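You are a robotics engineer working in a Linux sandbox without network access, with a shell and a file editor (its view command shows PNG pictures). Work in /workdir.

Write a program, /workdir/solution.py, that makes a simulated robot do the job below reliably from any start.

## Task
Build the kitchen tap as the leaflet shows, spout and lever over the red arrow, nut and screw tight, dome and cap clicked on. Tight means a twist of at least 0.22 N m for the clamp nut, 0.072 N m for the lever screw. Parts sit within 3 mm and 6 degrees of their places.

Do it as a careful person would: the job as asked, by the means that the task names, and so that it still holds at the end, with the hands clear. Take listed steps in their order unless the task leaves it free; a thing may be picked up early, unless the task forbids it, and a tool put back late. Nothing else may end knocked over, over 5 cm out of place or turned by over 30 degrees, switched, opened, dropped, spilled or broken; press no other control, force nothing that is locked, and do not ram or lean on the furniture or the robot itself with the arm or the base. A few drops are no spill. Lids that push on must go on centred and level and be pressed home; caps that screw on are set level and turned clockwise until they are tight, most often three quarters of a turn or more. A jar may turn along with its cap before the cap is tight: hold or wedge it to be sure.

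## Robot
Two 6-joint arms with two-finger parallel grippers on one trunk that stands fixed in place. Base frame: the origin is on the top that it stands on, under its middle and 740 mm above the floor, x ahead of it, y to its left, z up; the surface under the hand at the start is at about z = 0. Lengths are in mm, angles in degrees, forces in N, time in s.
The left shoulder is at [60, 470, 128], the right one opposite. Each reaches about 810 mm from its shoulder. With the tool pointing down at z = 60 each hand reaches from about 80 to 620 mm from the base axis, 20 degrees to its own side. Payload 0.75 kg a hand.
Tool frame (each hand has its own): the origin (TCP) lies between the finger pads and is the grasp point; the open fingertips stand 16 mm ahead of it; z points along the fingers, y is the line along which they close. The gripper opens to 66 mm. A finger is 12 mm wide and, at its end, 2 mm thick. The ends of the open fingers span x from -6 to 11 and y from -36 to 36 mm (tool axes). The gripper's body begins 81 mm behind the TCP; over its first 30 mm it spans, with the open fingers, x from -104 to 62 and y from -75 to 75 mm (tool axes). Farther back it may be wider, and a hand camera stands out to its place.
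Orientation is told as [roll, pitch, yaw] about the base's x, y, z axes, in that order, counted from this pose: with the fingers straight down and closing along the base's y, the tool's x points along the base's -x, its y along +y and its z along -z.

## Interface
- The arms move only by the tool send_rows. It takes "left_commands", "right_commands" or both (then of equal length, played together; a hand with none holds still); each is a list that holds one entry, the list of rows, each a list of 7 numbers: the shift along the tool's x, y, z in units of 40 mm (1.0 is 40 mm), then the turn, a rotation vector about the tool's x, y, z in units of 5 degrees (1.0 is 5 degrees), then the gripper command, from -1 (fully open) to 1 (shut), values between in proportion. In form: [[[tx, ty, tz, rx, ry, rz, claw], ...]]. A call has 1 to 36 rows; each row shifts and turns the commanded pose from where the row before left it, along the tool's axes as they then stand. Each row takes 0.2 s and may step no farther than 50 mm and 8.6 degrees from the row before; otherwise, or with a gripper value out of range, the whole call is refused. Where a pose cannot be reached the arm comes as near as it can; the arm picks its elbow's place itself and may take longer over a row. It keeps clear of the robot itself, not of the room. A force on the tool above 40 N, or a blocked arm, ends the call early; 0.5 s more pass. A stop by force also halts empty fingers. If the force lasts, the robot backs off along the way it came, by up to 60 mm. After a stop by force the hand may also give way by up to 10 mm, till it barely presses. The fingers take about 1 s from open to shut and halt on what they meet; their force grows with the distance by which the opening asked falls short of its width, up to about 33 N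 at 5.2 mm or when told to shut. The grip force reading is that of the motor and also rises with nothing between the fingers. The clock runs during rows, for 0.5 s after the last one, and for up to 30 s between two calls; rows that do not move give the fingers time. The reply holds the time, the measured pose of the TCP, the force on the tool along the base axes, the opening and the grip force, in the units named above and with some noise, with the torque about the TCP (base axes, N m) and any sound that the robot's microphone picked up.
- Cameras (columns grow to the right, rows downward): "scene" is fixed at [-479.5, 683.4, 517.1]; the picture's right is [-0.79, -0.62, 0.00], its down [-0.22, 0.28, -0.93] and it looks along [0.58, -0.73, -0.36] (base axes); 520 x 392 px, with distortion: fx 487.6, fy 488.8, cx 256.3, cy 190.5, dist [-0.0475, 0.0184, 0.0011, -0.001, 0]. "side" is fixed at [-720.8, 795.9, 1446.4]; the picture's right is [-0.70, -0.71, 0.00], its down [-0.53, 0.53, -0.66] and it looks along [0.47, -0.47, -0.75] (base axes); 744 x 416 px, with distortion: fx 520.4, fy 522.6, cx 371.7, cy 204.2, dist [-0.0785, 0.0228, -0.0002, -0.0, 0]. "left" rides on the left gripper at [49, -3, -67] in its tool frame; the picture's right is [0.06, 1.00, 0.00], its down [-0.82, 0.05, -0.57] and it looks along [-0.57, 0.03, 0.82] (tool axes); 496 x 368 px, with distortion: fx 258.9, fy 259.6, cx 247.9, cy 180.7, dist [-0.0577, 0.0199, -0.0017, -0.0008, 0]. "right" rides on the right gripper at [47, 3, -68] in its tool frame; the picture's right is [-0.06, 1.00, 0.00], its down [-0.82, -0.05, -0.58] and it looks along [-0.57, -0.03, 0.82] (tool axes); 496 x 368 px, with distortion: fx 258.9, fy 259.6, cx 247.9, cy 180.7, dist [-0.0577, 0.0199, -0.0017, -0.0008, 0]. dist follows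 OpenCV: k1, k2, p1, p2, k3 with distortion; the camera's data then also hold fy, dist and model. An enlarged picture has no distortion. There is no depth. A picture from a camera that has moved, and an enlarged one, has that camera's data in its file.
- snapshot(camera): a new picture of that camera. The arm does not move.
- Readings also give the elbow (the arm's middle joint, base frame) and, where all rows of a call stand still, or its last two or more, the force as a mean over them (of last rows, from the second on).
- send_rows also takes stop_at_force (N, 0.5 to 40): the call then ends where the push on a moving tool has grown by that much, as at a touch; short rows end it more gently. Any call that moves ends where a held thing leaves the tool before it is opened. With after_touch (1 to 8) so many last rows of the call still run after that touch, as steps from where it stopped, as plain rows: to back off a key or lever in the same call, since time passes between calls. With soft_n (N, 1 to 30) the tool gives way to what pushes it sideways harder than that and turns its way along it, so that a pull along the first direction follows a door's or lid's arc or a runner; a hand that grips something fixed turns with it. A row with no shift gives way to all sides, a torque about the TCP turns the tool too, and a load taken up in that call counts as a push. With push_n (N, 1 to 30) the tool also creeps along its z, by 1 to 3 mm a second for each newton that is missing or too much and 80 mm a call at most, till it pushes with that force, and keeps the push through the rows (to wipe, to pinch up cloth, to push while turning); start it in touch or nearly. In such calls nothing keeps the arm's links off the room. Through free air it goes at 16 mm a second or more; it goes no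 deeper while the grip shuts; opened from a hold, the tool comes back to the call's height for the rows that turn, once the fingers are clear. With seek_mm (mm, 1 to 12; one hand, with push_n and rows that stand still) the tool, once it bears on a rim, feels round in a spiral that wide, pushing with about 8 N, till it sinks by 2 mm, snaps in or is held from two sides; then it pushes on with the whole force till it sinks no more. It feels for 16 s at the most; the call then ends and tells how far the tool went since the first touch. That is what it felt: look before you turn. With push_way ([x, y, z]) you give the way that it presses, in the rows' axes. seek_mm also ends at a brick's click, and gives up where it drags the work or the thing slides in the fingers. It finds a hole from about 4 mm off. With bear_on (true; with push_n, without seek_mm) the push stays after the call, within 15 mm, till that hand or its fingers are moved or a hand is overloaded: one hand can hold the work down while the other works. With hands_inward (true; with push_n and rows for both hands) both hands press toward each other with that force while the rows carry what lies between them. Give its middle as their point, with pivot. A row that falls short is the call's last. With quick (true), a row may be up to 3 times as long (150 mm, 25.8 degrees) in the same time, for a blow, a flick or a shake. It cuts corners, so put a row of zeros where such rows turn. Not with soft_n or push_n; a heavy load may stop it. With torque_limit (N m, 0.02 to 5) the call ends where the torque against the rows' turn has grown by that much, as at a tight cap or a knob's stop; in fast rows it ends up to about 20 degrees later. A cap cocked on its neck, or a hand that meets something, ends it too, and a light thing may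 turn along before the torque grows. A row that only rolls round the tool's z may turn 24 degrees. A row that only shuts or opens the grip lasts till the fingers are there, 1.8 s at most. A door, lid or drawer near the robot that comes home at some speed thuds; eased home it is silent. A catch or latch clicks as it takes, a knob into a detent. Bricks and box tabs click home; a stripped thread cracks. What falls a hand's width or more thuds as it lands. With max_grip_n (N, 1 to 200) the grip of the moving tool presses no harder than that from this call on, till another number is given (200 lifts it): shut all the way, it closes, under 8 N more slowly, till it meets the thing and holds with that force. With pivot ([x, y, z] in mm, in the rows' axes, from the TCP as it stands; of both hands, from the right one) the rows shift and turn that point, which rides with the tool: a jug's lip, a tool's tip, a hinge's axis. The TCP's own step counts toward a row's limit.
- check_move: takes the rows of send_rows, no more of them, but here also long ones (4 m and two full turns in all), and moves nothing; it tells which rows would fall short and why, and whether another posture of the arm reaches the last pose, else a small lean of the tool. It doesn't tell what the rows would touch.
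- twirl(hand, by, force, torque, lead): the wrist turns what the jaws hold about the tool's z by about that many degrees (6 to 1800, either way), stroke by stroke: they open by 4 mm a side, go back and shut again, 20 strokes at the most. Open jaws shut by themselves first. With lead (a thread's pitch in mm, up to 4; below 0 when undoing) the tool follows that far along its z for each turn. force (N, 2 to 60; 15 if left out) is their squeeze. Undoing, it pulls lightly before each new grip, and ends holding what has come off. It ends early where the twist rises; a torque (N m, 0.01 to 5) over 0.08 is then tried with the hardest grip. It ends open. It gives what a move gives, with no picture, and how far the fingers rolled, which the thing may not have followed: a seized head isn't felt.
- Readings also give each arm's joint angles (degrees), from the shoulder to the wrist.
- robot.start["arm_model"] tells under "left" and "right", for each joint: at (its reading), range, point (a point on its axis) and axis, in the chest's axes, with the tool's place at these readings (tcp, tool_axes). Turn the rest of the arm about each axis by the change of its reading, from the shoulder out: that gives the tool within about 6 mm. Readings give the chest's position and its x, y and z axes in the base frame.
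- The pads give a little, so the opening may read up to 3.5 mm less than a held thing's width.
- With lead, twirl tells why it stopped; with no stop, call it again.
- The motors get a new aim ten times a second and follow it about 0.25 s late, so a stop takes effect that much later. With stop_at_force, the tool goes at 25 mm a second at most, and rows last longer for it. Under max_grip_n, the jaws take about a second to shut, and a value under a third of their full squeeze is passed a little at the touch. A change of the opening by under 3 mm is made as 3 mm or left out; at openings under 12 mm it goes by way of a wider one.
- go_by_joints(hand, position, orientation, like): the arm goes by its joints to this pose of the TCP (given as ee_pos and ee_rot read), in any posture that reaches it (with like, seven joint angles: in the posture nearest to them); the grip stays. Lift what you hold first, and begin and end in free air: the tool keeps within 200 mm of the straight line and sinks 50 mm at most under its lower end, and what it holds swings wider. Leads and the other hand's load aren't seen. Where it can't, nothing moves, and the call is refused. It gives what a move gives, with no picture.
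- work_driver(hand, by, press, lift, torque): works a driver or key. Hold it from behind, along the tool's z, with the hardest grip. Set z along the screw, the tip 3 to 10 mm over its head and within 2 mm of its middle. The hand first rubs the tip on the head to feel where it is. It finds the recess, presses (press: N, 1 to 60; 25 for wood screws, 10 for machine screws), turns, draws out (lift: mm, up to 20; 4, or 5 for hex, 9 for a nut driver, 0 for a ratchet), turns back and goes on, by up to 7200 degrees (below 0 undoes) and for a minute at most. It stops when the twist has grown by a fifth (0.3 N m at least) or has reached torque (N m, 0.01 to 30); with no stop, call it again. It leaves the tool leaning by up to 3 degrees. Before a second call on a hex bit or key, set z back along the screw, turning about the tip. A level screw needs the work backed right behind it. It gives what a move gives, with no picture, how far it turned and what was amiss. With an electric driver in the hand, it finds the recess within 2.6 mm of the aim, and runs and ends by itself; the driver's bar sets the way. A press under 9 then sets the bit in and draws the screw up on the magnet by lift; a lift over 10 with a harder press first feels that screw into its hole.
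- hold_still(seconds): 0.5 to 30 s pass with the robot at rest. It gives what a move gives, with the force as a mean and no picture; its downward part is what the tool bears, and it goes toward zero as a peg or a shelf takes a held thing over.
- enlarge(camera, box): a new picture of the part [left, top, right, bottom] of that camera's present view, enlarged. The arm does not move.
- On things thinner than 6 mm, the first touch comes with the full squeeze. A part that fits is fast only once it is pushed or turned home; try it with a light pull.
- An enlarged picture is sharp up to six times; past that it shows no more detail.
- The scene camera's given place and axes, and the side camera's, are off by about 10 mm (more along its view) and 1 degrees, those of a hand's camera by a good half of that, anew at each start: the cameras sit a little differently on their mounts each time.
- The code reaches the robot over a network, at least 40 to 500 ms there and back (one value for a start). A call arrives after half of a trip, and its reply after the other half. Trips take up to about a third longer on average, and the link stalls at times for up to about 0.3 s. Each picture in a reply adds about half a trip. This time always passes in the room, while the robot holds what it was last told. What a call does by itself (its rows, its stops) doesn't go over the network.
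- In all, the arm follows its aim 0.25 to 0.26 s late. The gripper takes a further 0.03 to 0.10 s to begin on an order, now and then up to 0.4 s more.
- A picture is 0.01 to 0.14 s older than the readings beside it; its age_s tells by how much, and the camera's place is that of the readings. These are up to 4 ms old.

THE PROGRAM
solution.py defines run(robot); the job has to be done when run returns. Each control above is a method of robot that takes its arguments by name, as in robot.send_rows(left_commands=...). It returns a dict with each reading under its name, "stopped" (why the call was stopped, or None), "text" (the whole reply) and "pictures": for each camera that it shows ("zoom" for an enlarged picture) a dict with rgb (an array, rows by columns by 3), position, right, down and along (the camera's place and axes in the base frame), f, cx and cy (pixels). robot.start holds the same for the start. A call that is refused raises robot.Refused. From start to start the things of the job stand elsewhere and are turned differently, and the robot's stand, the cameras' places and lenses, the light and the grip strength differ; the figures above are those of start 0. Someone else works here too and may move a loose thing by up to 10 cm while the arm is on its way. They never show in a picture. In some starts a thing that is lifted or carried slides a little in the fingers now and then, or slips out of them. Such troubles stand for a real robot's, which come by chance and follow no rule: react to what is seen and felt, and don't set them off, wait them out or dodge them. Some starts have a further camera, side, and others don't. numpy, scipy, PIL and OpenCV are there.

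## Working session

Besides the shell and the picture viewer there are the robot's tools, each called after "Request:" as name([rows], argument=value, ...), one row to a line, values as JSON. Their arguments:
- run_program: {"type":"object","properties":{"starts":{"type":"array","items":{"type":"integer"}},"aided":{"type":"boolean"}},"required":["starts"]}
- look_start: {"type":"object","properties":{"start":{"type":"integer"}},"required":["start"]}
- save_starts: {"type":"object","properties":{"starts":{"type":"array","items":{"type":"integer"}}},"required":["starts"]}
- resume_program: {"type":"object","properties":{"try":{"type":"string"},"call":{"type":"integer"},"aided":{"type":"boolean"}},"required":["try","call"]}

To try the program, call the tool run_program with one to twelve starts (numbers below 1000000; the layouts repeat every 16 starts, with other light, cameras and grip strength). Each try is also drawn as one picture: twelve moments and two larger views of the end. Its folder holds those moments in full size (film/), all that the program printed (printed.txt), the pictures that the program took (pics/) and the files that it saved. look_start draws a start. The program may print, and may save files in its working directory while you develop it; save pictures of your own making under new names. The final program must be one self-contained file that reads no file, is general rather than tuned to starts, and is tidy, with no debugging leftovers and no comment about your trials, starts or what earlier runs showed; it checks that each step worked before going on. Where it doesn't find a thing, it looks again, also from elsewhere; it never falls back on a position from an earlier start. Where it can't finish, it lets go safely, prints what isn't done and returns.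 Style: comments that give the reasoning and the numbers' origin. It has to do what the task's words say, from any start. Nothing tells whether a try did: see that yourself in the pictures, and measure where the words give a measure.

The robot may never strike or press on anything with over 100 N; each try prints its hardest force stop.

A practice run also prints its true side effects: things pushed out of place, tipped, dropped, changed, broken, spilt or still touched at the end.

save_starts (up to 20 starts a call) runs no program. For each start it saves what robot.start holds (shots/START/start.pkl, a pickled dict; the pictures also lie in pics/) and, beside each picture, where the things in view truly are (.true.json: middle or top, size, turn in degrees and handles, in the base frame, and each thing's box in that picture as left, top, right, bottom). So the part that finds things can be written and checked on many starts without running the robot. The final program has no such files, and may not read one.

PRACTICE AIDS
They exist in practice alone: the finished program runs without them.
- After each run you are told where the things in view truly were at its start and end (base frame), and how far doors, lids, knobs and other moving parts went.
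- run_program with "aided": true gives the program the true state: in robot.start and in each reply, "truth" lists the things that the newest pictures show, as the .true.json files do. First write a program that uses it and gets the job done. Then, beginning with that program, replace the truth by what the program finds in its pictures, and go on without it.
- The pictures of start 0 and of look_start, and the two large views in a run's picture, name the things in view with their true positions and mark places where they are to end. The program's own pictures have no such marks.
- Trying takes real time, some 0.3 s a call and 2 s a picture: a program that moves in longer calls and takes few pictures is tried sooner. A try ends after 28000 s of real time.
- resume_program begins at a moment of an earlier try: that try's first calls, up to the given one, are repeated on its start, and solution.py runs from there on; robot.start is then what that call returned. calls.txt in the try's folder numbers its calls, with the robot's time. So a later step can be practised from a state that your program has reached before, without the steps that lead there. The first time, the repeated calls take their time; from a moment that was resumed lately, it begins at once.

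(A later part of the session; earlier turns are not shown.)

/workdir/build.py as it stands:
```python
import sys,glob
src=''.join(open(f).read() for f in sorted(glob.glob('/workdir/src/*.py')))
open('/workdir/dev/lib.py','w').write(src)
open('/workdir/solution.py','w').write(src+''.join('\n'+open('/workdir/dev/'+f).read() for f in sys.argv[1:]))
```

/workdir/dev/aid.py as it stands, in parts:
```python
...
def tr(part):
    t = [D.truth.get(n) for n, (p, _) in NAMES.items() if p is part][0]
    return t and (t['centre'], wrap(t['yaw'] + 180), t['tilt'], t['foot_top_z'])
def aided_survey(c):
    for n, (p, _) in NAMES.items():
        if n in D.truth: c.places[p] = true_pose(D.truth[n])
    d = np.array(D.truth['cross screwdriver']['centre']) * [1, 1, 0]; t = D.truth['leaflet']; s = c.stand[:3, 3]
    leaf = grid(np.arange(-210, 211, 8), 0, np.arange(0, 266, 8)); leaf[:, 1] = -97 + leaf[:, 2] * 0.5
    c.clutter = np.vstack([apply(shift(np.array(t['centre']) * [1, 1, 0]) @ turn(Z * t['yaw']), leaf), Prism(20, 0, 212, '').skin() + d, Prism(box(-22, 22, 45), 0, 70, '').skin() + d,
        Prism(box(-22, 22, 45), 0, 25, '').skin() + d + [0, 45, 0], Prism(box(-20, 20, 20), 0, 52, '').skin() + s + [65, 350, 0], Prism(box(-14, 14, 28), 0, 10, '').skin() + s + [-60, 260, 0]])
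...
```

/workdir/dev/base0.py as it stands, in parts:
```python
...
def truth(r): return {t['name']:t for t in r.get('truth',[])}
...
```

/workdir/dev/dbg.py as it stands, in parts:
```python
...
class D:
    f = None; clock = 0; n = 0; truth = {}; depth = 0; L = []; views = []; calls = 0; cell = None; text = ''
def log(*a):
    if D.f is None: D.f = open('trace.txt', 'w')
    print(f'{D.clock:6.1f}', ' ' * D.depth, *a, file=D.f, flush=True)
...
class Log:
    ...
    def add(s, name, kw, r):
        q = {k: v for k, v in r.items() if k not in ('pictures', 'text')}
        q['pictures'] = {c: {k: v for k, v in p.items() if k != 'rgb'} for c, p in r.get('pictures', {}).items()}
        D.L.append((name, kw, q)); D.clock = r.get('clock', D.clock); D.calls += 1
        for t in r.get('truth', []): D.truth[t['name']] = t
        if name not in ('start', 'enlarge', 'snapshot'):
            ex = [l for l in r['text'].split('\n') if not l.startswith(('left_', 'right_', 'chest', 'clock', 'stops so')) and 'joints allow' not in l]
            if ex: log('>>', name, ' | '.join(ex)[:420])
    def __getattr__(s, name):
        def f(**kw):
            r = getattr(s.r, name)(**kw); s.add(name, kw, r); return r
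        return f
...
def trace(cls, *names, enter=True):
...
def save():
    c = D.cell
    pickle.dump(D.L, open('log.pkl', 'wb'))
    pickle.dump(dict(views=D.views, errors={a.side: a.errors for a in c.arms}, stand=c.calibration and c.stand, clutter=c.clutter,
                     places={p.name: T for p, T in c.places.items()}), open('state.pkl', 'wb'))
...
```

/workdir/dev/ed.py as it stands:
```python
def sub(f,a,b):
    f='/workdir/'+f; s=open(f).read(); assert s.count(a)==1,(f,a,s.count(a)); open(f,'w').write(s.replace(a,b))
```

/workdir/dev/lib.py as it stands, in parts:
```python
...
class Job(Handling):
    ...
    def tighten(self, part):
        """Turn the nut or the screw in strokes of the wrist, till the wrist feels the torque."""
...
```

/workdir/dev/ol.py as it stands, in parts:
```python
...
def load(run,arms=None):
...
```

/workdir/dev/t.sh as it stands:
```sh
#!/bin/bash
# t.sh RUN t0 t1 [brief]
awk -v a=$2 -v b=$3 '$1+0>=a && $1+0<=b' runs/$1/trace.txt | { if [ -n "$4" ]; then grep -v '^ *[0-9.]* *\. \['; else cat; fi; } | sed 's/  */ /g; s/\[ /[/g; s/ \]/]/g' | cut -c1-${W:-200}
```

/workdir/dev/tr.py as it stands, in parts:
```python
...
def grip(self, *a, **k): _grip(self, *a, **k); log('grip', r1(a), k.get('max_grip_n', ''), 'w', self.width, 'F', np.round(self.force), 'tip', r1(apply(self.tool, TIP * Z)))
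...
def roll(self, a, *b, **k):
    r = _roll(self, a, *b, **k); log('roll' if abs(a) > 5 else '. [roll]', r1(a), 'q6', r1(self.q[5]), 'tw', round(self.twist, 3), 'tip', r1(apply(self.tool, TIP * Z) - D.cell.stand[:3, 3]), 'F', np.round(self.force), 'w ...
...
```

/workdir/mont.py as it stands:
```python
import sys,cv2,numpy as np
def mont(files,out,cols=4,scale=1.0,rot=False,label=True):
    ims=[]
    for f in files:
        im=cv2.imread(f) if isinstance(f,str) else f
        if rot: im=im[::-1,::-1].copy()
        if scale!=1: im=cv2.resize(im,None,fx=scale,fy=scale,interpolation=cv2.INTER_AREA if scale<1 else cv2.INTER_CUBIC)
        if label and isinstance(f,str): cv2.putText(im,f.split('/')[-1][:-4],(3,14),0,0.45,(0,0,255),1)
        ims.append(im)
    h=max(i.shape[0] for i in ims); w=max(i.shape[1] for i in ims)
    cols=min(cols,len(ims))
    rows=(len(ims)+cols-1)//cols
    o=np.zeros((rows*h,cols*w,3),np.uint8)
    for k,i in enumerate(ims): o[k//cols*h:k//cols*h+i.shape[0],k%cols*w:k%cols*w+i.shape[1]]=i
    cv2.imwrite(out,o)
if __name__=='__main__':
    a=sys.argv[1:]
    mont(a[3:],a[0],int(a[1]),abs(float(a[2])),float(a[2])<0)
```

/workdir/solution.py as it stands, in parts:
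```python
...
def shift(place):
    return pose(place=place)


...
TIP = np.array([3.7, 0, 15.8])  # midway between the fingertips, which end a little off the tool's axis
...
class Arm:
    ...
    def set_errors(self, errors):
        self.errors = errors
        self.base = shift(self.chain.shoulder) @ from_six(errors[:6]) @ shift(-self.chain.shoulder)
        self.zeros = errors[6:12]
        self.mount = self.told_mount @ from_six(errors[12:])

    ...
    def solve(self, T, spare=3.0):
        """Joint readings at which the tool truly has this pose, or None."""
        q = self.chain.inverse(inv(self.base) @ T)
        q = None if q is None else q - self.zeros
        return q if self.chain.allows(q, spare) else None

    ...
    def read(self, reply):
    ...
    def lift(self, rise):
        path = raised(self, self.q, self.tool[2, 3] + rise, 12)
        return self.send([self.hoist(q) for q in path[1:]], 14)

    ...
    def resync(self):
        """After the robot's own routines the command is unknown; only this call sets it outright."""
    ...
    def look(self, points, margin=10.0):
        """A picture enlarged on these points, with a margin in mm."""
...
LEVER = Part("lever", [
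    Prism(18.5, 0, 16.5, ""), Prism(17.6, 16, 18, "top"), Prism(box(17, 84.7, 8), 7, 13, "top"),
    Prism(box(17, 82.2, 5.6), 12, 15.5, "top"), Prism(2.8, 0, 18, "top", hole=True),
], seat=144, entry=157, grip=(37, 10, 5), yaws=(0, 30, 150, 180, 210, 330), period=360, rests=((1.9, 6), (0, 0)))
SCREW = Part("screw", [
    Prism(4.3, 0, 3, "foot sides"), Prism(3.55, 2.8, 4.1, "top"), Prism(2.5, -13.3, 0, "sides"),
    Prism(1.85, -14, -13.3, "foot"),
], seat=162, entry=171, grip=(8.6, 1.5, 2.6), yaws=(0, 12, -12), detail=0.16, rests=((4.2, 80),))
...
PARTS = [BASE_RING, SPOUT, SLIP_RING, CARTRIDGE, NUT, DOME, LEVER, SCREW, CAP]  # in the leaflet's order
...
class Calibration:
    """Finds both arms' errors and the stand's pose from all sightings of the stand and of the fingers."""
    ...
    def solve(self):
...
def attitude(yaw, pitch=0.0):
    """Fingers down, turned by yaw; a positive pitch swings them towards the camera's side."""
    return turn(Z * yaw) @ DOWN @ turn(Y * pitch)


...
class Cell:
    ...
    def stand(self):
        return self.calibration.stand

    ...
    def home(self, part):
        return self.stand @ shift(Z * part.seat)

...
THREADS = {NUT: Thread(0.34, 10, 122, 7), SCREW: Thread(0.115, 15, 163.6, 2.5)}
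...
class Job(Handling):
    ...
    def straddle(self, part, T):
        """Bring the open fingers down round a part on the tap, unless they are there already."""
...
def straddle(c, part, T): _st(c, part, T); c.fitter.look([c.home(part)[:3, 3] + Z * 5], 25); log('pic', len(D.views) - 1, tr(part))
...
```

```bash
cd /workdir && cat > dev/tw.py <<'E'
import sys,re,numpy as np
for run in sys.argv[1:]:
    print(run); on=False; seg=[]
    for l in open(f'/workdir/runs/{run}/trace.txt'):
        if 'tighten(' in l: print(l.strip()); on=True
        if not on: continue
        m=re.search(r'\[roll\] (\S+) q6 (\S+) tw (\S+)',l)
        if m: seg.append([float(x) for x in m.groups()])
        elif 'pull_tight ->' in l:
            s=np.array(seg); h=s[len(s)//2:]; lag=np.cumsum(s[:,0])+s[:,1]-s[0,1]-s[0,0]
            print('   pull',l.split()[-1],'n',len(s),'cmd %.1f got %.1f'%(s[1:,0].sum(),s[0,1]-s[-1,1]),'tw %.3f sd %.3f'%(h[:,2].mean(),h[:,2].std())); seg=[]
        elif re.search(r' roll \d',l): print('  ',' '.join(l.split()[:7]))
        elif ' pic ' in l or 'RESULT' in l: print('  ',' '.join(l.split())[:110])
E
python3 dev/tw.py 019_start16 019_start28 019_start19
```

```text
019_start16
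452.9  tighten(clamp nut) #316
   470.3 pic 63 ([230.0, 60.0, 126.0], -135.0, 0, [119.0, 133.0])
   477.7 roll 302.7 q6 -139.2 tw 0.04
   483.2 pic 64 ([230.0, 60.0, 125.0], -77.0, 0, [118.0, 132.0])
   490.8 roll 302.7 q6 -139.7 tw 0.061
   496.3 pic 65 ([230.0, 60.0, 124.0], -19.0, 0, [117.0, 131.0])
   503.9 roll 302.7 q6 -139.2 tw 0.021
   509.5 pic 66 ([230.0, 60.0, 123.0], 38.0, 0, [116.0, 130.0])
   515.6 roll 302.7 q6 -11.2 tw -0.169
   pull True n 4 cmd 1.4 got 0.1 tw 0.371 sd 0.051
   526.0 RESULT clamp nut [ 0.7 -0.2 -0.4] h4.4 l0.1 ([230.0, 60.0, 122.0], -131.0, 0, [115.0, 129.0])
   632.9 RESULT dome [ 0.1 -0.1 -0.9] h0.0 l0.1 ([230.0, 60.0, 124.0], -58.0, 0, [112.0, 136.0]) snap
   682.2 RESULT lever [-0.3 0.5 0.2] h0.6 l4.1 ([230.0, 93.0, 151.0], 91.0, 4, [138.0, 164.0])
   737.6 pic 90 ([230.0, 60.0, 163.0], 72.0, 1, [154.0, 173.0])
742.5  tighten(screw) #513
   759.9 pic 91 ([230.0, 60.0, 162.0], 2.0, 0, [153.0, 171.0])
   767.1 roll 305.7 q6 -137.2 tw 0.09
   pull False n 24 cmd 5.1 got 5.4 tw 0.072 sd 0.033
   812.4 pic 92 ([230.0, 60.0, 161.0], 51.0, 0, [152.0, 170.0])
   819.9 roll 305.8 q6 -137.4 tw 0.011
   825.3 pic 93 ([230.0, 60.0, 160.0], 106.0, 0, [151.0, 169.0])
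   831.3 roll 305.8 q6 2.0 tw -0.04
   pull False n 24 cmd 6.2 got 6.0 tw 0.053 sd 0.017
   873.1 pic 94 ([230.0, 60.0, 160.0], -65.0, 0, [151.0, 169.0])
   880.5 roll 307.4 q6 -138.8 tw 0.03
   886.0 pic 95 ([230.0, 60.0, 159.0], -12.0, 0, [150.0, 168.0])
   893.2 roll 307.4 q6 -138.9 tw 0.011
   898.7 pic 96 ([230.0, 60.0, 159.0], 41.0, 0, [150.0, 168.0])
   906.3 roll 307.4 q6 -138.9 tw 0.031
   911.8 pic 97 ([230.0, 60.0, 158.0], 96.0, 0, [149.0, 167.0])
   921.8 roll 307.4 q6 -139.3 tw 0.061
   pull False n 24 cmd 7.6 got 7.5 tw 0.030 sd 0.019
   951.2 pic 98 ([230.0, 60.0, 157.0], 144.0, 0, [148.0, 166.0])
   958.6 roll 307.4 q6 -2.3 tw -0.04
   pull False n 24 cmd 4.8 got 4.8 tw 0.067 sd 0.022
   986.9 pic 99 ([230.0, 60.0, 157.0], 6.0, 0, [148.0, 166.0])
   992.0 roll 307.4 q6 85.5 tw -0.08
   pull False n 24 cmd 5.7 got 5.4 tw 0.055 sd 0.027
   1033.0 pic 100 ([230.0, 60.0, 157.0], 4.0, 0, [148.0, 166.0])
   1037.4 roll 306.7 q6 134.0 tw -0.069
   pull False n 24 cmd 4.2 got 4.3 tw 0.072 sd 0.027
   1064.1 pic 101 ([230.0, 60.0, 157.0], 1.0, 0, [148.0, 166.0])
   1069.3 roll 306.7 q6 87.8 tw -0.069
   pull False n 24 cmd 5.2 got 5.0 tw 0.072 sd 0.018
   1113.2 pic 102 ([230.0, 60.0, 157.0], -1.0, 0, [148.0, 166.0])
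   1116.6 roll 306.9 q6 162.0 tw -0.07
   pull False n 24 cmd 4.8 got 5.1 tw 0.069 sd 0.025
   1143.4 pic 103 ([230.0, 60.0, 157.0], -3.0, 0, [148.0, 166.0])
   1147.6 roll 306.9 q6 129.3 tw -0.03
   pull False n 24 cmd 4.5 got 4.0 tw 0.074 sd 0.024
   1174.5 pic 104 ([230.0, 60.0, 157.0], -6.0, 0, [148.0, 166.0])
   1178.7 roll 306.9 q6 125.9 tw -0.05
   pull False n 24 cmd 4.1 got 4.1 tw 0.077 sd 0.031
   1221.9 pic 105 ([230.0, 60.0, 157.0], -8.0, 0, [148.0, 166.0])
   1225.4 roll 307.0 q6 161.0 tw -0.06
   pull False n 24 cmd 4.6 got 4.6 tw 0.063 sd 0.022
   1251.8 pic 106 ([230.0, 60.0, 157.0], -10.0, 0, [148.0, 166.0])
   1256.2 roll 307.0 q6 118.6 tw -0.01
   pull False n 24 cmd 4.2 got 4.0 tw 0.082 sd 0.023
   1283.1 pic 107 ([230.0, 60.0, 157.0], -13.0, 0, [148.0, 166.0])
   1288.4 roll 307.0 q6 80.9 tw -0.01
   pull False n 24 cmd 3.3 got 3.1 tw 0.093 sd 0.010
   1329.3 pic 108 ([230.0, 60.0, 157.0], -15.0, 0, [148.0, 166.0])
   1336.3 roll 307.0 q6 21.5 tw -0.07
   pull False n 24 cmd 4.5 got 4.5 tw 0.074 sd 0.019
   1364.1 pic 109 ([230.0, 60.0, 157.0], -17.0, 0, [148.0, 166.0])
   1367.6 roll 307.0 q6 160.8 tw -0.02
   pull False n 24 cmd 4.2 got 4.0 tw 0.071 sd 0.023
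   1394.2 pic 110 ([230.0, 60.0, 157.0], -19.0, 0, [148.0, 166.0])
   1397.7 roll 307.0 q6 161.3 tw -0.03
   pull False n 24 cmd 3.6 got 3.2 tw 0.095 sd 0.027
1428.7  tighten(screw) #1117
   1441.8 pic 111 ([230.0, 60.0, 157.0], -20.0, 0, [148.0, 166.0])
   1445.0 roll 306.9 q6 160.9 tw -0.05
   pull False n 24 cmd 3.0 got 2.9 tw 0.092 sd 0.022
   1471.7 pic 112 ([230.0, 60.0, 157.0], -21.0, 0, [148.0, 166.0])
   1475.1 roll 306.9 q6 162.3 tw -0.04
   pull False n 24 cmd 3.5 got 3.2 tw 0.101 sd 0.023
   1501.6 pic 113 ([230.0, 60.0, 157.0], -23.0, 0, [148.0, 166.0])
   1505.0 roll 306.9 q6 161.2 tw -0.06
   pull False n 24 cmd 3.7 got 3.5 tw 0.088 sd 0.027
   1531.4 pic 114 ([230.0, 60.0, 157.0], -24.0, 0, [148.0, 166.0])
   1534.9 roll 306.9 q6 159.1 tw -0.06
   pull False n 24 cmd 3.5 got 3.5 tw 0.083 sd 0.025
   1561.4 pic 115 ([230.0, 60.0, 157.0], -25.0, 0, [148.0, 166.0])
   1564.9 roll 306.9 q6 157.0 tw -0.0
   pull False n 24 cmd 3.8 got 3.7 tw 0.084 sd 0.017
   1591.3 pic 116 ([230.0, 60.0, 157.0], -27.0, 0, [148.0, 166.0])
   1594.8 roll 306.9 q6 154.9 tw -0.011
   pull False n 24 cmd 3.3 got 3.4 tw 0.085 sd 0.009
   1621.3 pic 117 ([230.0, 60.0, 157.0], -28.0, 0, [148.0, 166.0])
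   1624.9 roll 306.9 q6 149.6 tw -0.041
   pull False n 24 cmd 3.9 got 4.1 tw 0.075 sd 0.014
   1651.4 pic 118 ([230.0, 60.0, 157.0], -28.0, 0, [148.0, 166.0])
   1655.1 roll 306.9 q6 147.7 tw -0.081
   pull False n 24 cmd 4.5 got 4.6 tw 0.073 sd 0.016
   1681.7 pic 119 ([230.0, 60.0, 157.0], -28.0, 0, [148.0, 166.0])
   1686.8 roll 306.9 q6 101.2 tw -0.04
   pull False n 24 cmd 3.4 got 3.7 tw 0.083 sd 0.018
   1714.4 pic 120 ([230.0, 60.0, 157.0], -29.0, 0, [148.0, 166.0])
   1717.8 roll 306.9 q6 147.5 tw -0.031
   pull False n 24 cmd 4.2 got 4.1 tw 0.081 sd 0.021
   1744.4 pic 121 ([230.0, 60.0, 157.0], -29.0, 0, [148.0, 166.0])
   1748.0 roll 306.9 q6 149.7 tw -0.041
   pull False n 24 cmd 3.8 got 3.8 tw 0.077 sd 0.017
   1774.6 pic 122 ([230.0, 60.0, 157.0], -29.0, 0, [148.0, 166.0])
   1778.2 roll 306.9 q6 149.8 tw -0.051
   pull False n 24 cmd 4.2 got 4.1 tw 0.071 sd 0.010
   1805.0 pic 123 ([230.0, 60.0, 157.0], -29.0, 0, [148.0, 166.0])
   1808.6 roll 306.9 q6 151.1 tw -0.071
   pull False n 24 cmd 3.7 got 3.4 tw 0.083 sd 0.025
   1835.4 pic 124 ([230.0, 60.0, 157.0], -30.0, 0, [148.0, 166.0])
   1839.0 roll 306.9 q6 148.1 tw -0.06
   pull False n 24 cmd 4.1 got 4.2 tw 0.078 sd 0.019
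   1865.5 pic 125 ([230.0, 60.0, 157.0], -30.0, 0, [148.0, 166.0])
   1869.2 roll 306.9 q6 151.1 tw -0.0
   pull False n 24 cmd 4.1 got 4.0 tw 0.078 sd 0.021
   1895.9 pic 126 ([230.0, 60.0, 157.0], -31.0, 0, [148.0, 166.0])
   1899.5 roll 306.9 q6 147.6 tw -0.08
   pull False n 24 cmd 4.1 got 4.3 tw 0.077 sd 0.025
   1926.3 pic 127 ([230.0, 60.0, 157.0], -31.0, 0, [148.0, 166.0])
   1931.6 roll 306.9 q6 100.2 tw -0.071
   pull False n 24 cmd 3.0 got 3.0 tw 0.086 sd 0.023
   1974.6 pic 128 ([230.0, 60.0, 157.0], -32.0, 0, [148.0, 166.0])
   1978.1 roll 307.4 q6 161.2 tw -0.12
   pull False n 24 cmd 5.3 got 5.5 tw 0.061 sd 0.029
   2004.7 pic 129 ([230.0, 60.0, 157.0], -32.0, 0, [148.0, 166.0])
   2009.8 roll 307.4 q6 102.6 tw -0.06
   pull False n 24 cmd 4.4 got 4.4 tw 0.083 sd 0.021
   2053.6 pic 130 ([230.0, 60.0, 157.0], -31.0, 0, [148.0, 166.0])
   2057.3 roll 307.3 q6 147.7 tw -0.04
   pull False n 24 cmd 3.9 got 3.5 tw 0.076 sd 0.026
2088.4  tighten(screw) #1764
   2101.9 pic 131 ([230.0, 60.0, 157.0], -32.0, 0, [148.0, 166.0])
   2105.5 roll 307.2 q6 149.6 tw -0.03
   pull False n 24 cmd 3.7 got 3.3 tw 0.090 sd 0.023
   2132.3 pic 132 ([230.0, 60.0, 157.0], -32.0, 0, [148.0, 166.0])
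   2136.0 roll 307.2 q6 149.7 tw -0.06
   pull False n 24 cmd 3.9 got 3.6 tw 0.081 sd 0.022
   2176.6 pic 133 ([230.0, 60.0, 157.0], -33.0, 0, [148.0, 166.0])
   2180.1 roll 306.7 q6 148.1 tw -0.04
   pull False n 24 cmd 3.7 got 3.4 tw 0.084 sd 0.019
   2207.1 pic 134 ([230.0, 60.0, 157.0], -33.0, 0, [148.0, 166.0])
   2210.6 roll 306.7 q6 146.8 tw -0.079
   pull False n 24 cmd 3.9 got 4.0 tw 0.073 sd 0.025
   2237.2 pic 135 ([230.0, 60.0, 157.0], -33.0, 0, [148.0, 166.0])
   2240.8 roll 306.7 q6 144.1 tw -0.05
   pull False n 24 cmd 4.6 got 4.4 tw 0.069 sd 0.021
   2267.4 pic 136 ([230.0, 60.0, 157.0], -33.0, 0, [148.0, 166.0])
   2271.2 roll 306.7 q6 147.1 tw -0.07
   pull False n 24 cmd 3.6 got 3.2 tw 0.080 sd 0.023
   2297.9 pic 137 ([230.0, 60.0, 157.0], -34.0, 0, [148.0, 166.0])
   2301.5 roll 306.7 q6 148.6 tw -0.079
   pull True n 12 cmd 1.8 got 1.7 tw 0.097 sd 0.028
   2320.1 RESULT screw [ 0. 0. -0.4] h0.1 l2.5 ([230.0, 60.0, 157.0], -34.0, 0, [148.0, 166.0])
019_start28
499.2  tighten(clamp nut) #317
   519.2 pic 63 ([280.0, 10.0, 126.0], 136.0, 0, [119.0, 133.0])
   527.0 roll 293.8 q6 -139.6 tw 0.069
   532.8 pic 64 ([280.0, 10.0, 125.0], -158.0, 0, [118.0, 132.0])
   540.5 roll 293.8 q6 -139.3 tw 0.039
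   563.5 pic 65 ([280.0, 10.0, 124.0], -84.0, 0, [117.0, 131.0])
   571.2 roll 293.8 q6 -139.5 tw 0.1
   576.6 pic 66 ([280.0, 10.0, 123.0], -19.0, 0, [116.0, 130.0])
   583.9 roll 293.8 q6 -76.7 tw -0.071
   pull True n 4 cmd 1.5 got 0.2 tw 0.380 sd 0.080
   594.9 RESULT clamp nut [ 0.3 -0.6 -0.2] h4.7 l0.3 ([280.0, 10.0, 122.0], 140.0, 0, [115.0, 129.0])
   708.0 RESULT dome [ 0. 0.1 -0.4] h0.0 l0.3 ([280.0, 10.0, 124.0], -61.0, 0, [112.0, 136.0]) snap
   803.1 RESULT lever [-0.6 0. -0.3] h-0.1 l4.4 ([279.0, 43.0, 151.0], 91.0, 4, [138.0, 164.0])
   934.1 pic 99 ([280.0, 9.0, 164.0], 39.0, 1, [155.0, 173.0])
939.4  tighten(screw) #591
   959.8 pic 100 ([282.0, 10.0, 165.0], 42.0, 24, [154.0, 176.0])
   967.5 roll 304.3 q6 -138.3 tw 0.029
   994.6 pic 101 ([280.0, 10.0, 162.0], 87.0, 0, [153.0, 171.0])
   1003.4 roll 304.5 q6 -138.2 tw 0.02
   1025.3 pic 102 ([280.0, 10.0, 161.0], 144.0, 0, [152.0, 170.0])
   1033.9 roll 304.2 q6 -138.3 tw 0.03
   1054.5 pic 103 ([280.0, 10.0, 160.0], -160.0, 0, [151.0, 169.0])
   1062.6 roll 304.6 q6 -138.3 tw 0.021
   1083.5 pic 104 ([280.0, 10.0, 160.0], -102.0, 0, [151.0, 169.0])
   1091.5 roll 304.7 q6 -138.4 tw 0.018
   1116.2 pic 105 ([280.0, 10.0, 159.0], -45.0, 0, [150.0, 168.0])
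   1126.6 roll 304.3 q6 -75.8 tw -0.042
   pull False n 24 cmd 7.1 got 6.6 tw 0.037 sd 0.035
   1158.3 pic 106 ([280.0, 10.0, 159.0], 69.0, 0, [150.0, 168.0])
   1165.9 roll 304.3 q6 -139.2 tw 0.02
   1171.8 pic 107 ([280.0, 10.0, 158.0], 126.0, 0, [149.0, 167.0])
   1179.8 roll 304.3 q6 -138.8 tw 0.03
   1201.2 pic 108 ([280.0, 10.0, 157.0], -177.0, 0, [148.0, 166.0])
   1207.4 roll 305.0 q6 30.7 tw -0.082
   pull False n 24 cmd 4.7 got 4.7 tw 0.079 sd 0.027
   1239.7 pic 109 ([280.0, 10.0, 157.0], 81.0, 0, [148.0, 166.0])
   1243.3 roll 304.8 q6 158.4 tw -0.041
   pull False n 24 cmd 4.5 got 4.6 tw 0.068 sd 0.025
   1272.2 pic 110 ([280.0, 10.0, 157.0], 81.0, 0, [148.0, 166.0])
   1275.9 roll 304.8 q6 159.7 tw -0.05
   pull False n 24 cmd 4.3 got 4.4 tw 0.075 sd 0.030
   1305.2 pic 111 ([280.0, 10.0, 157.0], 79.0, 0, [148.0, 166.0])
   1308.9 roll 304.8 q6 160.3 tw -0.042
   pull False n 24 cmd 5.0 got 5.3 tw 0.067 sd 0.023
   1338.9 pic 112 ([280.0, 10.0, 157.0], 78.0, 0, [148.0, 166.0])
   1342.5 roll 304.8 q6 160.6 tw -0.061
   pull False n 24 cmd 4.8 got 4.7 tw 0.066 sd 0.018
   1406.7 pic 113 ([280.0, 10.0, 157.0], 77.0, 0, [148.0, 166.0])
   1410.3 roll 305.0 q6 158.9 tw -0.021
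   pull False n 24 cmd 5.2 got 5.5 tw 0.054 sd 0.023
   1439.5 pic 114 ([280.0, 10.0, 157.0], 76.0, 0, [148.0, 166.0])
   1443.4 roll 305.0 q6 148.0 tw -0.071
   pull False n 24 cmd 4.4 got 4.2 tw 0.073 sd 0.015
   1489.7 pic 115 ([280.0, 10.0, 157.0], 75.0, 0, [148.0, 166.0])
   1493.5 roll 304.8 q6 158.2 tw -0.031
   pull False n 24 cmd 5.3 got 5.4 tw 0.062 sd 0.021
   1523.3 pic 116 ([280.0, 10.0, 157.0], 74.0, 0, [148.0, 166.0])
1532.5  tighten(screw) #1052
   1546.2 pic 117 ([280.0, 10.0, 157.0], 74.0, 0, [148.0, 166.0])
   1549.9 roll 304.5 q6 159.2 tw -0.051
   pull False n 24 cmd 4.5 got 4.4 tw 0.069 sd 0.024
   1579.3 pic 118 ([280.0, 10.0, 157.0], 73.0, 0, [148.0, 166.0])
   1583.0 roll 304.5 q6 154.0 tw -0.021
   pull False n 24 cmd 5.4 got 5.7 tw 0.060 sd 0.025
   1612.6 pic 119 ([280.0, 10.0, 157.0], 72.0, 0, [148.0, 166.0])
   1618.7 roll 304.5 q6 67.1 tw -0.0
   pull False n 24 cmd 4.7 got 4.8 tw 0.074 sd 0.024
   1663.0 pic 120 ([280.0, 10.0, 157.0], 71.0, 0, [148.0, 166.0])
   1666.5 roll 304.8 q6 155.3 tw -0.071
   pull False n 24 cmd 5.1 got 4.7 tw 0.061 sd 0.019
   1696.1 pic 121 ([280.0, 10.0, 157.0], 71.0, 0, [148.0, 166.0])
   1703.8 roll 304.8 q6 -37.2 tw -0.031
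   pull False n 24 cmd 9.1 got 8.8 tw 0.013 sd 0.024
   1738.4 pic 122 ([280.0, 10.0, 157.0], 70.0, 0, [148.0, 166.0])
   1742.1 roll 305.3 q6 152.5 tw -0.061
   pull False n 24 cmd 4.8 got 4.6 tw 0.066 sd 0.017
   1772.4 pic 123 ([280.0, 10.0, 157.0], 70.0, 0, [148.0, 166.0])
   1776.4 roll 305.3 q6 152.6 tw -0.032
   pull False n 24 cmd 3.7 got 4.3 tw 0.080 sd 0.026
   1819.2 pic 124 ([280.0, 10.0, 157.0], 69.0, 0, [148.0, 166.0])
   1822.9 roll 304.9 q6 152.5 tw -0.091
   pull True n 11 cmd 1.5 got 2.1 tw 0.098 sd 0.030
   1843.0 RESULT screw [ 0.3 0.6 -0.4] h-0.0 l2.0 ([280.0, 10.0, 157.0], 68.0, 0, [148.0, 166.0])
019_start19
529.6  tighten(clamp nut) #380
   543.8 pic 71 ([280.0, 10.0, 126.0], 104.0, 0, [119.0, 133.0])
   550.7 roll 293.3 q6 -139.6 tw 0.054
   556.6 pic 72 ([280.0, 10.0, 125.0], 171.0, 0, [118.0, 132.0])
   563.8 roll 293.3 q6 -140.1 tw 0.084
   569.3 pic 73 ([280.0, 10.0, 124.0], -116.0, 0, [117.0, 131.0])
   576.2 roll 293.3 q6 -139.6 tw 0.024
   594.7 pic 74 ([280.0, 10.0, 123.0], -51.0, 0, [116.0, 130.0])
   600.6 roll 294.0 q6 -53.3 tw -0.265
   pull True n 5 cmd 2.1 got 0.4 tw 0.356 sd 0.053
   611.1 RESULT clamp nut [ 0.5 -0.4 -0.3] h4.4 l0.2 ([280.0, 10.0, 122.0], 110.0, 0, [115.0, 129.0])
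   707.4 RESULT dome [ 0.2 0.1 -0.2] h0.0 l0.2 ([280.0, 10.0, 124.0], -178.0, 0, [112.0, 136.0]) snap
   845.9 RESULT lever [ 0. 0.7 -0.3] h-0.7 l3.6 ([280.0, 44.0, 151.0], 89.0, 4, [138.0, 164.0])
   1196.3 pic 144 ([280.0, 10.0, 163.0], -98.0, 1, [154.0, 172.0])
1201.1  tighten(screw) #908
   1217.4 pic 145 ([280.0, 10.0, 162.0], -103.0, 0, [153.0, 171.0])
   1224.5 roll 307.4 q6 -138.6 tw 0.024
   1230.6 pic 146 ([280.0, 10.0, 161.0], -49.0, 0, [152.0, 170.0])
   1237.5 roll 307.4 q6 -138.7 tw 0.034
   1242.8 pic 147 ([280.0, 10.0, 160.0], 4.0, 0, [151.0, 169.0])
   1249.7 roll 307.4 q6 -138.6 tw 0.045
   1272.1 pic 148 ([280.0, 10.0, 160.0], 57.0, 0, [151.0, 169.0])
   1278.8 roll 307.8 q6 -138.7 tw 0.044
   1285.1 pic 149 ([280.0, 10.0, 159.0], 110.0, 0, [150.0, 168.0])
   1294.0 roll 307.8 q6 -93.7 tw 0.013
   pull False n 24 cmd 7.9 got 7.9 tw 0.027 sd 0.017
   1333.3 pic 150 ([280.0, 10.0, 158.0], -153.0, 0, [149.0, 167.0])
   1340.2 roll 308.2 q6 -139.2 tw 0.016
   1345.9 pic 151 ([280.0, 10.0, 158.0], -100.0, 0, [149.0, 167.0])
   1353.4 roll 308.2 q6 -80.0 tw -0.024
   pull False n 24 cmd 6.9 got 7.2 tw 0.037 sd 0.021
   1393.7 pic 152 ([280.0, 10.0, 157.0], 12.0, 0, [148.0, 166.0])
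   1399.5 roll 308.0 q6 19.1 tw -0.044
   pull False n 24 cmd 5.7 got 5.4 tw 0.054 sd 0.028
   1425.3 pic 153 ([280.0, 10.0, 157.0], -101.0, 0, [148.0, 166.0])
   1434.7 roll 308.0 q6 -107.6 tw -0.059
   pull False n 24 cmd 5.5 got 4.9 tw 0.061 sd 0.031
   1476.0 pic 154 ([280.0, 10.0, 157.0], -103.0, 0, [148.0, 166.0])
   1481.4 roll 308.2 q6 45.4 tw -0.075
   pull False n 24 cmd 5.1 got 5.2 tw 0.066 sd 0.020
   1521.1 pic 155 ([280.0, 10.0, 157.0], -105.0, 0, [148.0, 166.0])
   1530.9 roll 308.1 q6 -126.1 tw -0.024
   pull False n 24 cmd 6.7 got 5.9 tw 0.049 sd 0.017
   1570.4 pic 156 ([280.0, 10.0, 157.0], -107.0, 0, [148.0, 166.0])
   1581.4 roll 307.8 q6 -135.2 tw -0.03
   pull False n 24 cmd 9.1 got 9.2 tw 0.015 sd 0.022
   1622.5 pic 157 ([280.0, 10.0, 157.0], -29.0, 0, [148.0, 166.0])
   1627.6 roll 308.0 q6 18.1 tw -0.005
   pull False n 24 cmd 9.2 got 9.1 tw 0.014 sd 0.016
   1666.9 pic 158 ([280.0, 10.0, 157.0], 14.0, 0, [148.0, 166.0])
   1676.8 roll 308.3 q6 -139.4 tw 0.05
   1682.1 pic 159 ([280.0, 10.0, 157.0], -100.0, 0, [148.0, 166.0])
   1692.2 roll 308.3 q6 -130.7 tw -0.036
   pull False n 24 cmd 6.6 got 6.0 tw 0.040 sd 0.024
   1733.6 pic 160 ([280.0, 10.0, 157.0], -103.0, 0, [148.0, 166.0])
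   1743.6 roll 308.1 q6 -138.1 tw -0.046
   pull False n 24 cmd 9.1 got 8.9 tw 0.020 sd 0.011
   1787.2 pic 161 ([280.0, 10.0, 157.0], -21.0, 0, [148.0, 166.0])
   1791.7 roll 308.5 q6 106.6 tw -0.052
   pull False n 24 cmd 6.7 got 6.8 tw 0.052 sd 0.020
   1830.1 pic 162 ([280.0, 10.0, 157.0], -80.0, 0, [148.0, 166.0])
   1833.2 roll 308.0 q6 163.5 tw -0.049
   pull False n 24 cmd 8.3 got 8.1 tw 0.036 sd 0.022
   1870.9 pic 163 ([280.0, 10.0, 157.0], -77.0, 0, [148.0, 166.0])
   1881.5 roll 307.5 q6 -138.5 tw 0.093
   pull False n 24 cmd 5.9 got 5.6 tw 0.064 sd 0.020
   1909.2 pic 164 ([280.0, 10.0, 157.0], -104.0, 0, [148.0, 166.0])
   1912.4 roll 307.5 q6 159.1 tw -0.021
   pull False n 24 cmd 6.0 got 5.4 tw 0.065 sd 0.016
self.tighten(part)
```

```bash
cd /workdir && ls runs/019_start28; grep -n -E ' 12(0[0-9]|3[5-9]|4[0-3])\.' runs/019_start28/calls.txt | cut -c1-150 | head -30; cat dev/ol.py; W=150 dev/t.sh 019_start19 1570 1625 brief | cut -c1-150 | head -30
```

```text
calls.txt
film
film.png
log.pkl
pics
printed.txt
solution.py
state.pkl
trace.txt
757:757 1200.2 s send_rows
758:758 1201.2 s send_rows
759:759 1201.5 s enlarge
760:760 1203.7 s send_rows
761:761 1207.4 s send_rows
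762:762 1208.8 s send_rows
763:763 1209.8 s send_rows
787:787 1235.3 s send_rows
788:788 1237.6 s send_rows
789:789 1238.6 s send_rows
790:790 1239.7 s send_rows
791:791 1240.0 s enlarge
792:792 1242.1 s send_rows
793:793 1243.3 s send_rows
"""offline helpers on top of lib"""
import sys,os,glob,pickle
sys.path.insert(0,'/workdir/dev'); sys.path.insert(0,'/workdir')
import lib
from lib import *
from mont import mont
np.set_printoptions(precision=2,suppress=True,linewidth=200)
class Dummy: pass
def loadlog(run):
    L=pickle.load(open(run+'/log.pkl','rb'))
    files=sorted([f for f in glob.glob(run+'/pics/*.png') if not os.path.basename(f).startswith('000')],key=lambda f:int(os.path.basename(f).split('_')[0]))
    for c,p in L[0][2]['pictures'].items(): p['rgb']=cv2.imread(f'{run}/pics/000_{c}.png')[:,:,::-1]
    k=0
    for n,kw,r in L[1:]:
        for c,p in r.get('pictures',{}).items(): p['file']=files[k]; k+=1
    return L
def load(run,arms=None):
    L=loadlog(run); rb=Dummy(); rb.start=L[0][2]
    arms=arms or {s:Arm(rb,s) for s in('left','right')}; vs=[]
    for n,kw,r in L:
        if 'clock' in r:
            for a in arms.values(): a.read(r)
        if n=='enlarge' and kw['camera'] in arms:
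            p=r['pictures']['zoom']; p['rgb']=cv2.imread(p['file'])[:,:,::-1]; v=View(arms[kw['camera']],p); v.file=p['file']; v.truth={t['name']:t for t in r.get('truth',[])}; vs.append(v)
    return L,arms,vs
def draw(view,outline,T,camera=None,hidden=None,text='',im=None):
    o=Overlay(view,view.camera if camera is None else camera,outline,view.fingers() if hidden is None else hidden)
    im=view.rgb[:,:,::-1].copy() if im is None else im
    _,at,_,_=o.lay(T); _,found,_,cl=o.match(T,1.5)
    for a,f,c in zip(at,found,cl): cv2.circle(im,tuple(np.round(a*8).astype(int)),7,(0,255,0) if c>0 and np.linalg.norm(a-f)<1 else (255,0,255),-1,cv2.LINE_AA,3)
    cv2.putText(im,text,(3,14),0,.45,(0,0,255))
    return im
1570.4 sink 163.6 n 2 miss [-0.4 -0.3 -0.1] [-0.6 -0.1 0.3] F [1. -4. 3.]
1570.4 pic 156 ([280.0, 10.0, 157.0], -107.0, 0, [148.0, 166.0])
1572.2 grip [0.] 15 w 8.0 F [-2. 4. 1.] tip [280. 9.9 163.2]
1581.4 >> send_rows stopped in row 21 (left hand): the held thing left the tool; the commanded pose is now the measured one
1581.4 roll 307.8 q6 -135.2 tw -0.03 tip [6.2 2.8 162.6] F [-2. 5. -2.] w 0.0
1581.4 pull_tight(0.12) #1214
1582.7 grip [0.] 200 w 0.0 F [-2. 4. -2.] tip [286.5 12.7 162.6]
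1603.0 pull_tight -> False
1605.5 grip [18.6] 200 w 18.6 F [3. -2. 1.] tip [290.7 15. 162.7]
1609.4 roll -312.7 q6 167.2 tw 0.01 tip [4.5 2.4 163.8] F [-4. 4. -2.] w 19.4
1609.4 straddle(screw,[280.3 9.8 179.4] h-75.1 l180.0) #1241
1616.4 settle True 4 [-0.2 -0.8 0.3] [-0.6 -0.1 -0.1]
1620.8 sink 168.6 n 5 miss [-0.2 0.2 2.1] [-0.8 -0.4 -0.] F [2. -5. 4.]
1622.5 sink 163.6 n 2 miss [-0.3 0.4 -0.2] [-0.9 -0.5 -0.1] F [1. -1. 1.]
1622.5 pic 157 ([280.0, 10.0, 157.0], -29.0, 0, [148.0, 166.0])
1624.3 grip [0.] 15 w 7.6 F [-0. 1. 2.] tip [280.3 9. 164.1]
```

```bash
cd /workdir && cat > dev/mkres.py <<'E'
"""mkres.py RUN CALL -> dev/res.py: state to resume from"""
import sys,pickle,base64,zlib
run='/workdir/runs/'+sys.argv[1]; n=int(sys.argv[2])
L=pickle.load(open(run+'/log.pkl','rb')); S=pickle.load(open(run+'/state.pkl','rb'))
start={k:v for k,v in L[0][2].items() if k!='truth'}; truth={}
for _,_,r in L[:n+1]:
    for t in r.get('truth',[]): truth[t['name']]=t
last=[r for _,_,r in L[:n+1] if 'left_ee_pos' in r][-1]
st=dict(start=start,last={k:v for k,v in last.items() if k!='truth'},errors=S['errors'],stand=S['stand'],truth=truth,snap=S.get('snaps',{}).get(n+1),clutter=S['clutter'].astype('int16'))
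open('/workdir/dev/res.py','w').write('import base64, zlib\nRES = pickle.loads(zlib.decompress(base64.b85decode(%r)))\n'%base64.b85encode(zlib.compress(pickle.dumps(st)))+'''
def resumed(robot):
    robot.start = RES['start']; D.L[0] = ('start', {}, copy.deepcopy(RES['start']))
    for n, p in robot.start['pictures'].items(): p['rgb'] = np.zeros((392, 520, 3) if n == 'scene' else (368, 496, 3), np.uint8)
    c = Job(robot); D.truth = RES['truth'] | D.truth; c.calibration = Calibration(c.arms, RES['stand']); c.clutter = RES['clutter'].astype(float)
    for a in c.arms: a.set_errors(RES['errors'][a.side]); a.read(RES['last']); a.aim = a.q.copy(); a.opening = a.width
    s = RES['snap']; by = {p.name: p for p in PARTS}
    if s:
        for a in c.arms: a.aim, a.opening, p, a.held = s[a.side]; a.part = by.get(p)
        c.places = {by[n]: T for n, T in s['places'].items()}; c.done = [by[n] for n in s['done']]
    else:
        aided_survey(c)
        for a in c.arms: a.resync()
    return c
''')
print(L[n][0],L[n][2].get('clock'),bool(st['snap']))
E
python3 - <<'E'
import sys; sys.path.insert(0,'/workdir/dev')
from ed import sub
sub('dev/dbg.py',"""            r = getattr(s.r, name)(**kw); s.add(name, kw, r); return r""","""            c = D.cell
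            if c: D.snaps[D.calls] = dict({a.side: (a.aim.copy(), a.opening, a.part and a.part.name, a.held) for a in c.arms}, places={p.name: T for p, T in c.places.items()}, done=[p.name for p in c.done])
            r = getattr(s.r, name)(**kw); s.add(name, kw, r); return r""")
sub('dev/dbg.py',"cell = None; text = ''","cell = None; text = ''; snaps = {}")
sub('dev/dbg.py',"dict(views=D.views, errors","dict(snaps=D.snaps, views=D.views, errors")
E
cat > dev/x4.py <<'E'
def main(robot):
    c = resumed(robot); arm = c.fitter; part = SCREW; thread = THREADS[part]
    for p in PARTS[:8]: c.places[p] = c.home(p)
    starts = [shift(c.stand[:3, 3] + Z * (162.8 + TIP[2])) @ attitude(yaw) for yaw in range(0, 360, 5)]
    start = max((T for T in starts if arm.solve(T, 6) is not None), key=lambda T: arm.solve(T)[5])
    def pic(): arm.look([c.home(part)[:3, 3] + Z * 3], 14); log('pic', len(D.views) - 1, tr(part), tr(LEVER))
    arm.lift(25); c.straddle(part, start); pic()
    arm.grip(0, max_grip_n=200); pic(); log('gf', D.L[-2][2].get('left_grasp_force'))
    for step, n in ((0, 4), (0.3, 6), (1, 6), (3, 5), (8, 4), (0, 4)):
        for _ in range(n): arm.roll(step)
        pic()
    for limit in (0.08, 0.11, 0.14, 0.18, 0.24):
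        arm.grip(18); arm.roll(arm.aim[5] - 160); c.straddle(part, start); arm.grip(0, max_grip_n=200); log('limit', limit, 'tw', arm.twist)
        arm.roll(40, 3, torque_limit=limit); pic()
    for torque in (0.1, 0.15):
        arm.grip(18); arm.roll(arm.aim[5] - 160); c.straddle(part, start)
        arm.read(robot.twirl(hand='left', by=90, force=15, torque=torque, lead=0.8)); pic(); arm.opening = arm.width; arm.resync()
E
python3 build.py dbg.py aid.py tr.py; python3 dev/mkres.py 019_start28 790 && python3 build.py dbg.py aid.py tr.py res.py x4.py && ls -la solution.py
```

```text
send_rows 1239.7 False
-rw-r--r-- 1 agent agent 122429 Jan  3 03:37 solution.py
```

Request:
resume_program(try="019_start28", call=790, aided=true)

```text
start 28: the program ran to its end; ended at 1476 s after 178 calls; force stops 0; side effects: none; picture: runs/020_start28/film.png
truly, at the start (base frame, mm): base ring middle [155.0, 192.0, 5.0], turned 0.0 degrees; tap spout middle [340.0, 263.0, 43.0], turned -90.0 degrees; slip ring middle [215.0, 270.0, 15.0], turned -90.0 degrees; tap cartridge middle [426.0, 117.0, 33.0], turned 22.0 degrees; tap lever middle [397.0, -16.0, 7.0], turned 29.0 degrees; clamp nut middle [366.0, -356.0, 7.0], turned -152.0 degrees; dome cover middle [217.0, -118.0, 12.0], turned 3.0 degrees; lever screw middle [195.0, -7.0, 3.0], turned 70.0 degrees; lever cap middle [345.0, -255.0, 5.0], turned -147.0 degrees; cross screwdriver middle [409.0, -235.0, 106.0], turned 92.0 degrees; leaflet middle [597.0, 130.0, 133.0], turned -83.0 degrees
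truly, at the end (base frame, mm): base ring middle [280.0, 10.0, 55.0], turned 0.0 degrees; tap spout middle [278.0, 94.0, 101.0], turned -89.0 degrees; slip ring middle [280.0, 11.0, 109.0], turned 119.0 degrees; tap cartridge middle [280.0, 8.0, 124.0], turned -90.0 degrees; tap lever middle [278.0, 43.0, 153.0], turned -87.0 degrees; clamp nut middle [280.0, 10.0, 122.0], turned -40.0 degrees; dome cover middle [280.0, 10.0, 124.0], turned 119.0 degrees; lever screw middle [280.0, 10.0, 157.0], turned -135.0 degrees; lever cap middle [345.0, -255.0, 5.0], turned -147.0 degrees; cross screwdriver middle [409.0, -235.0, 106.0], turned 92.0 degrees; leaflet middle [597.0, 130.0, 133.0], turned -83.0 degrees
```

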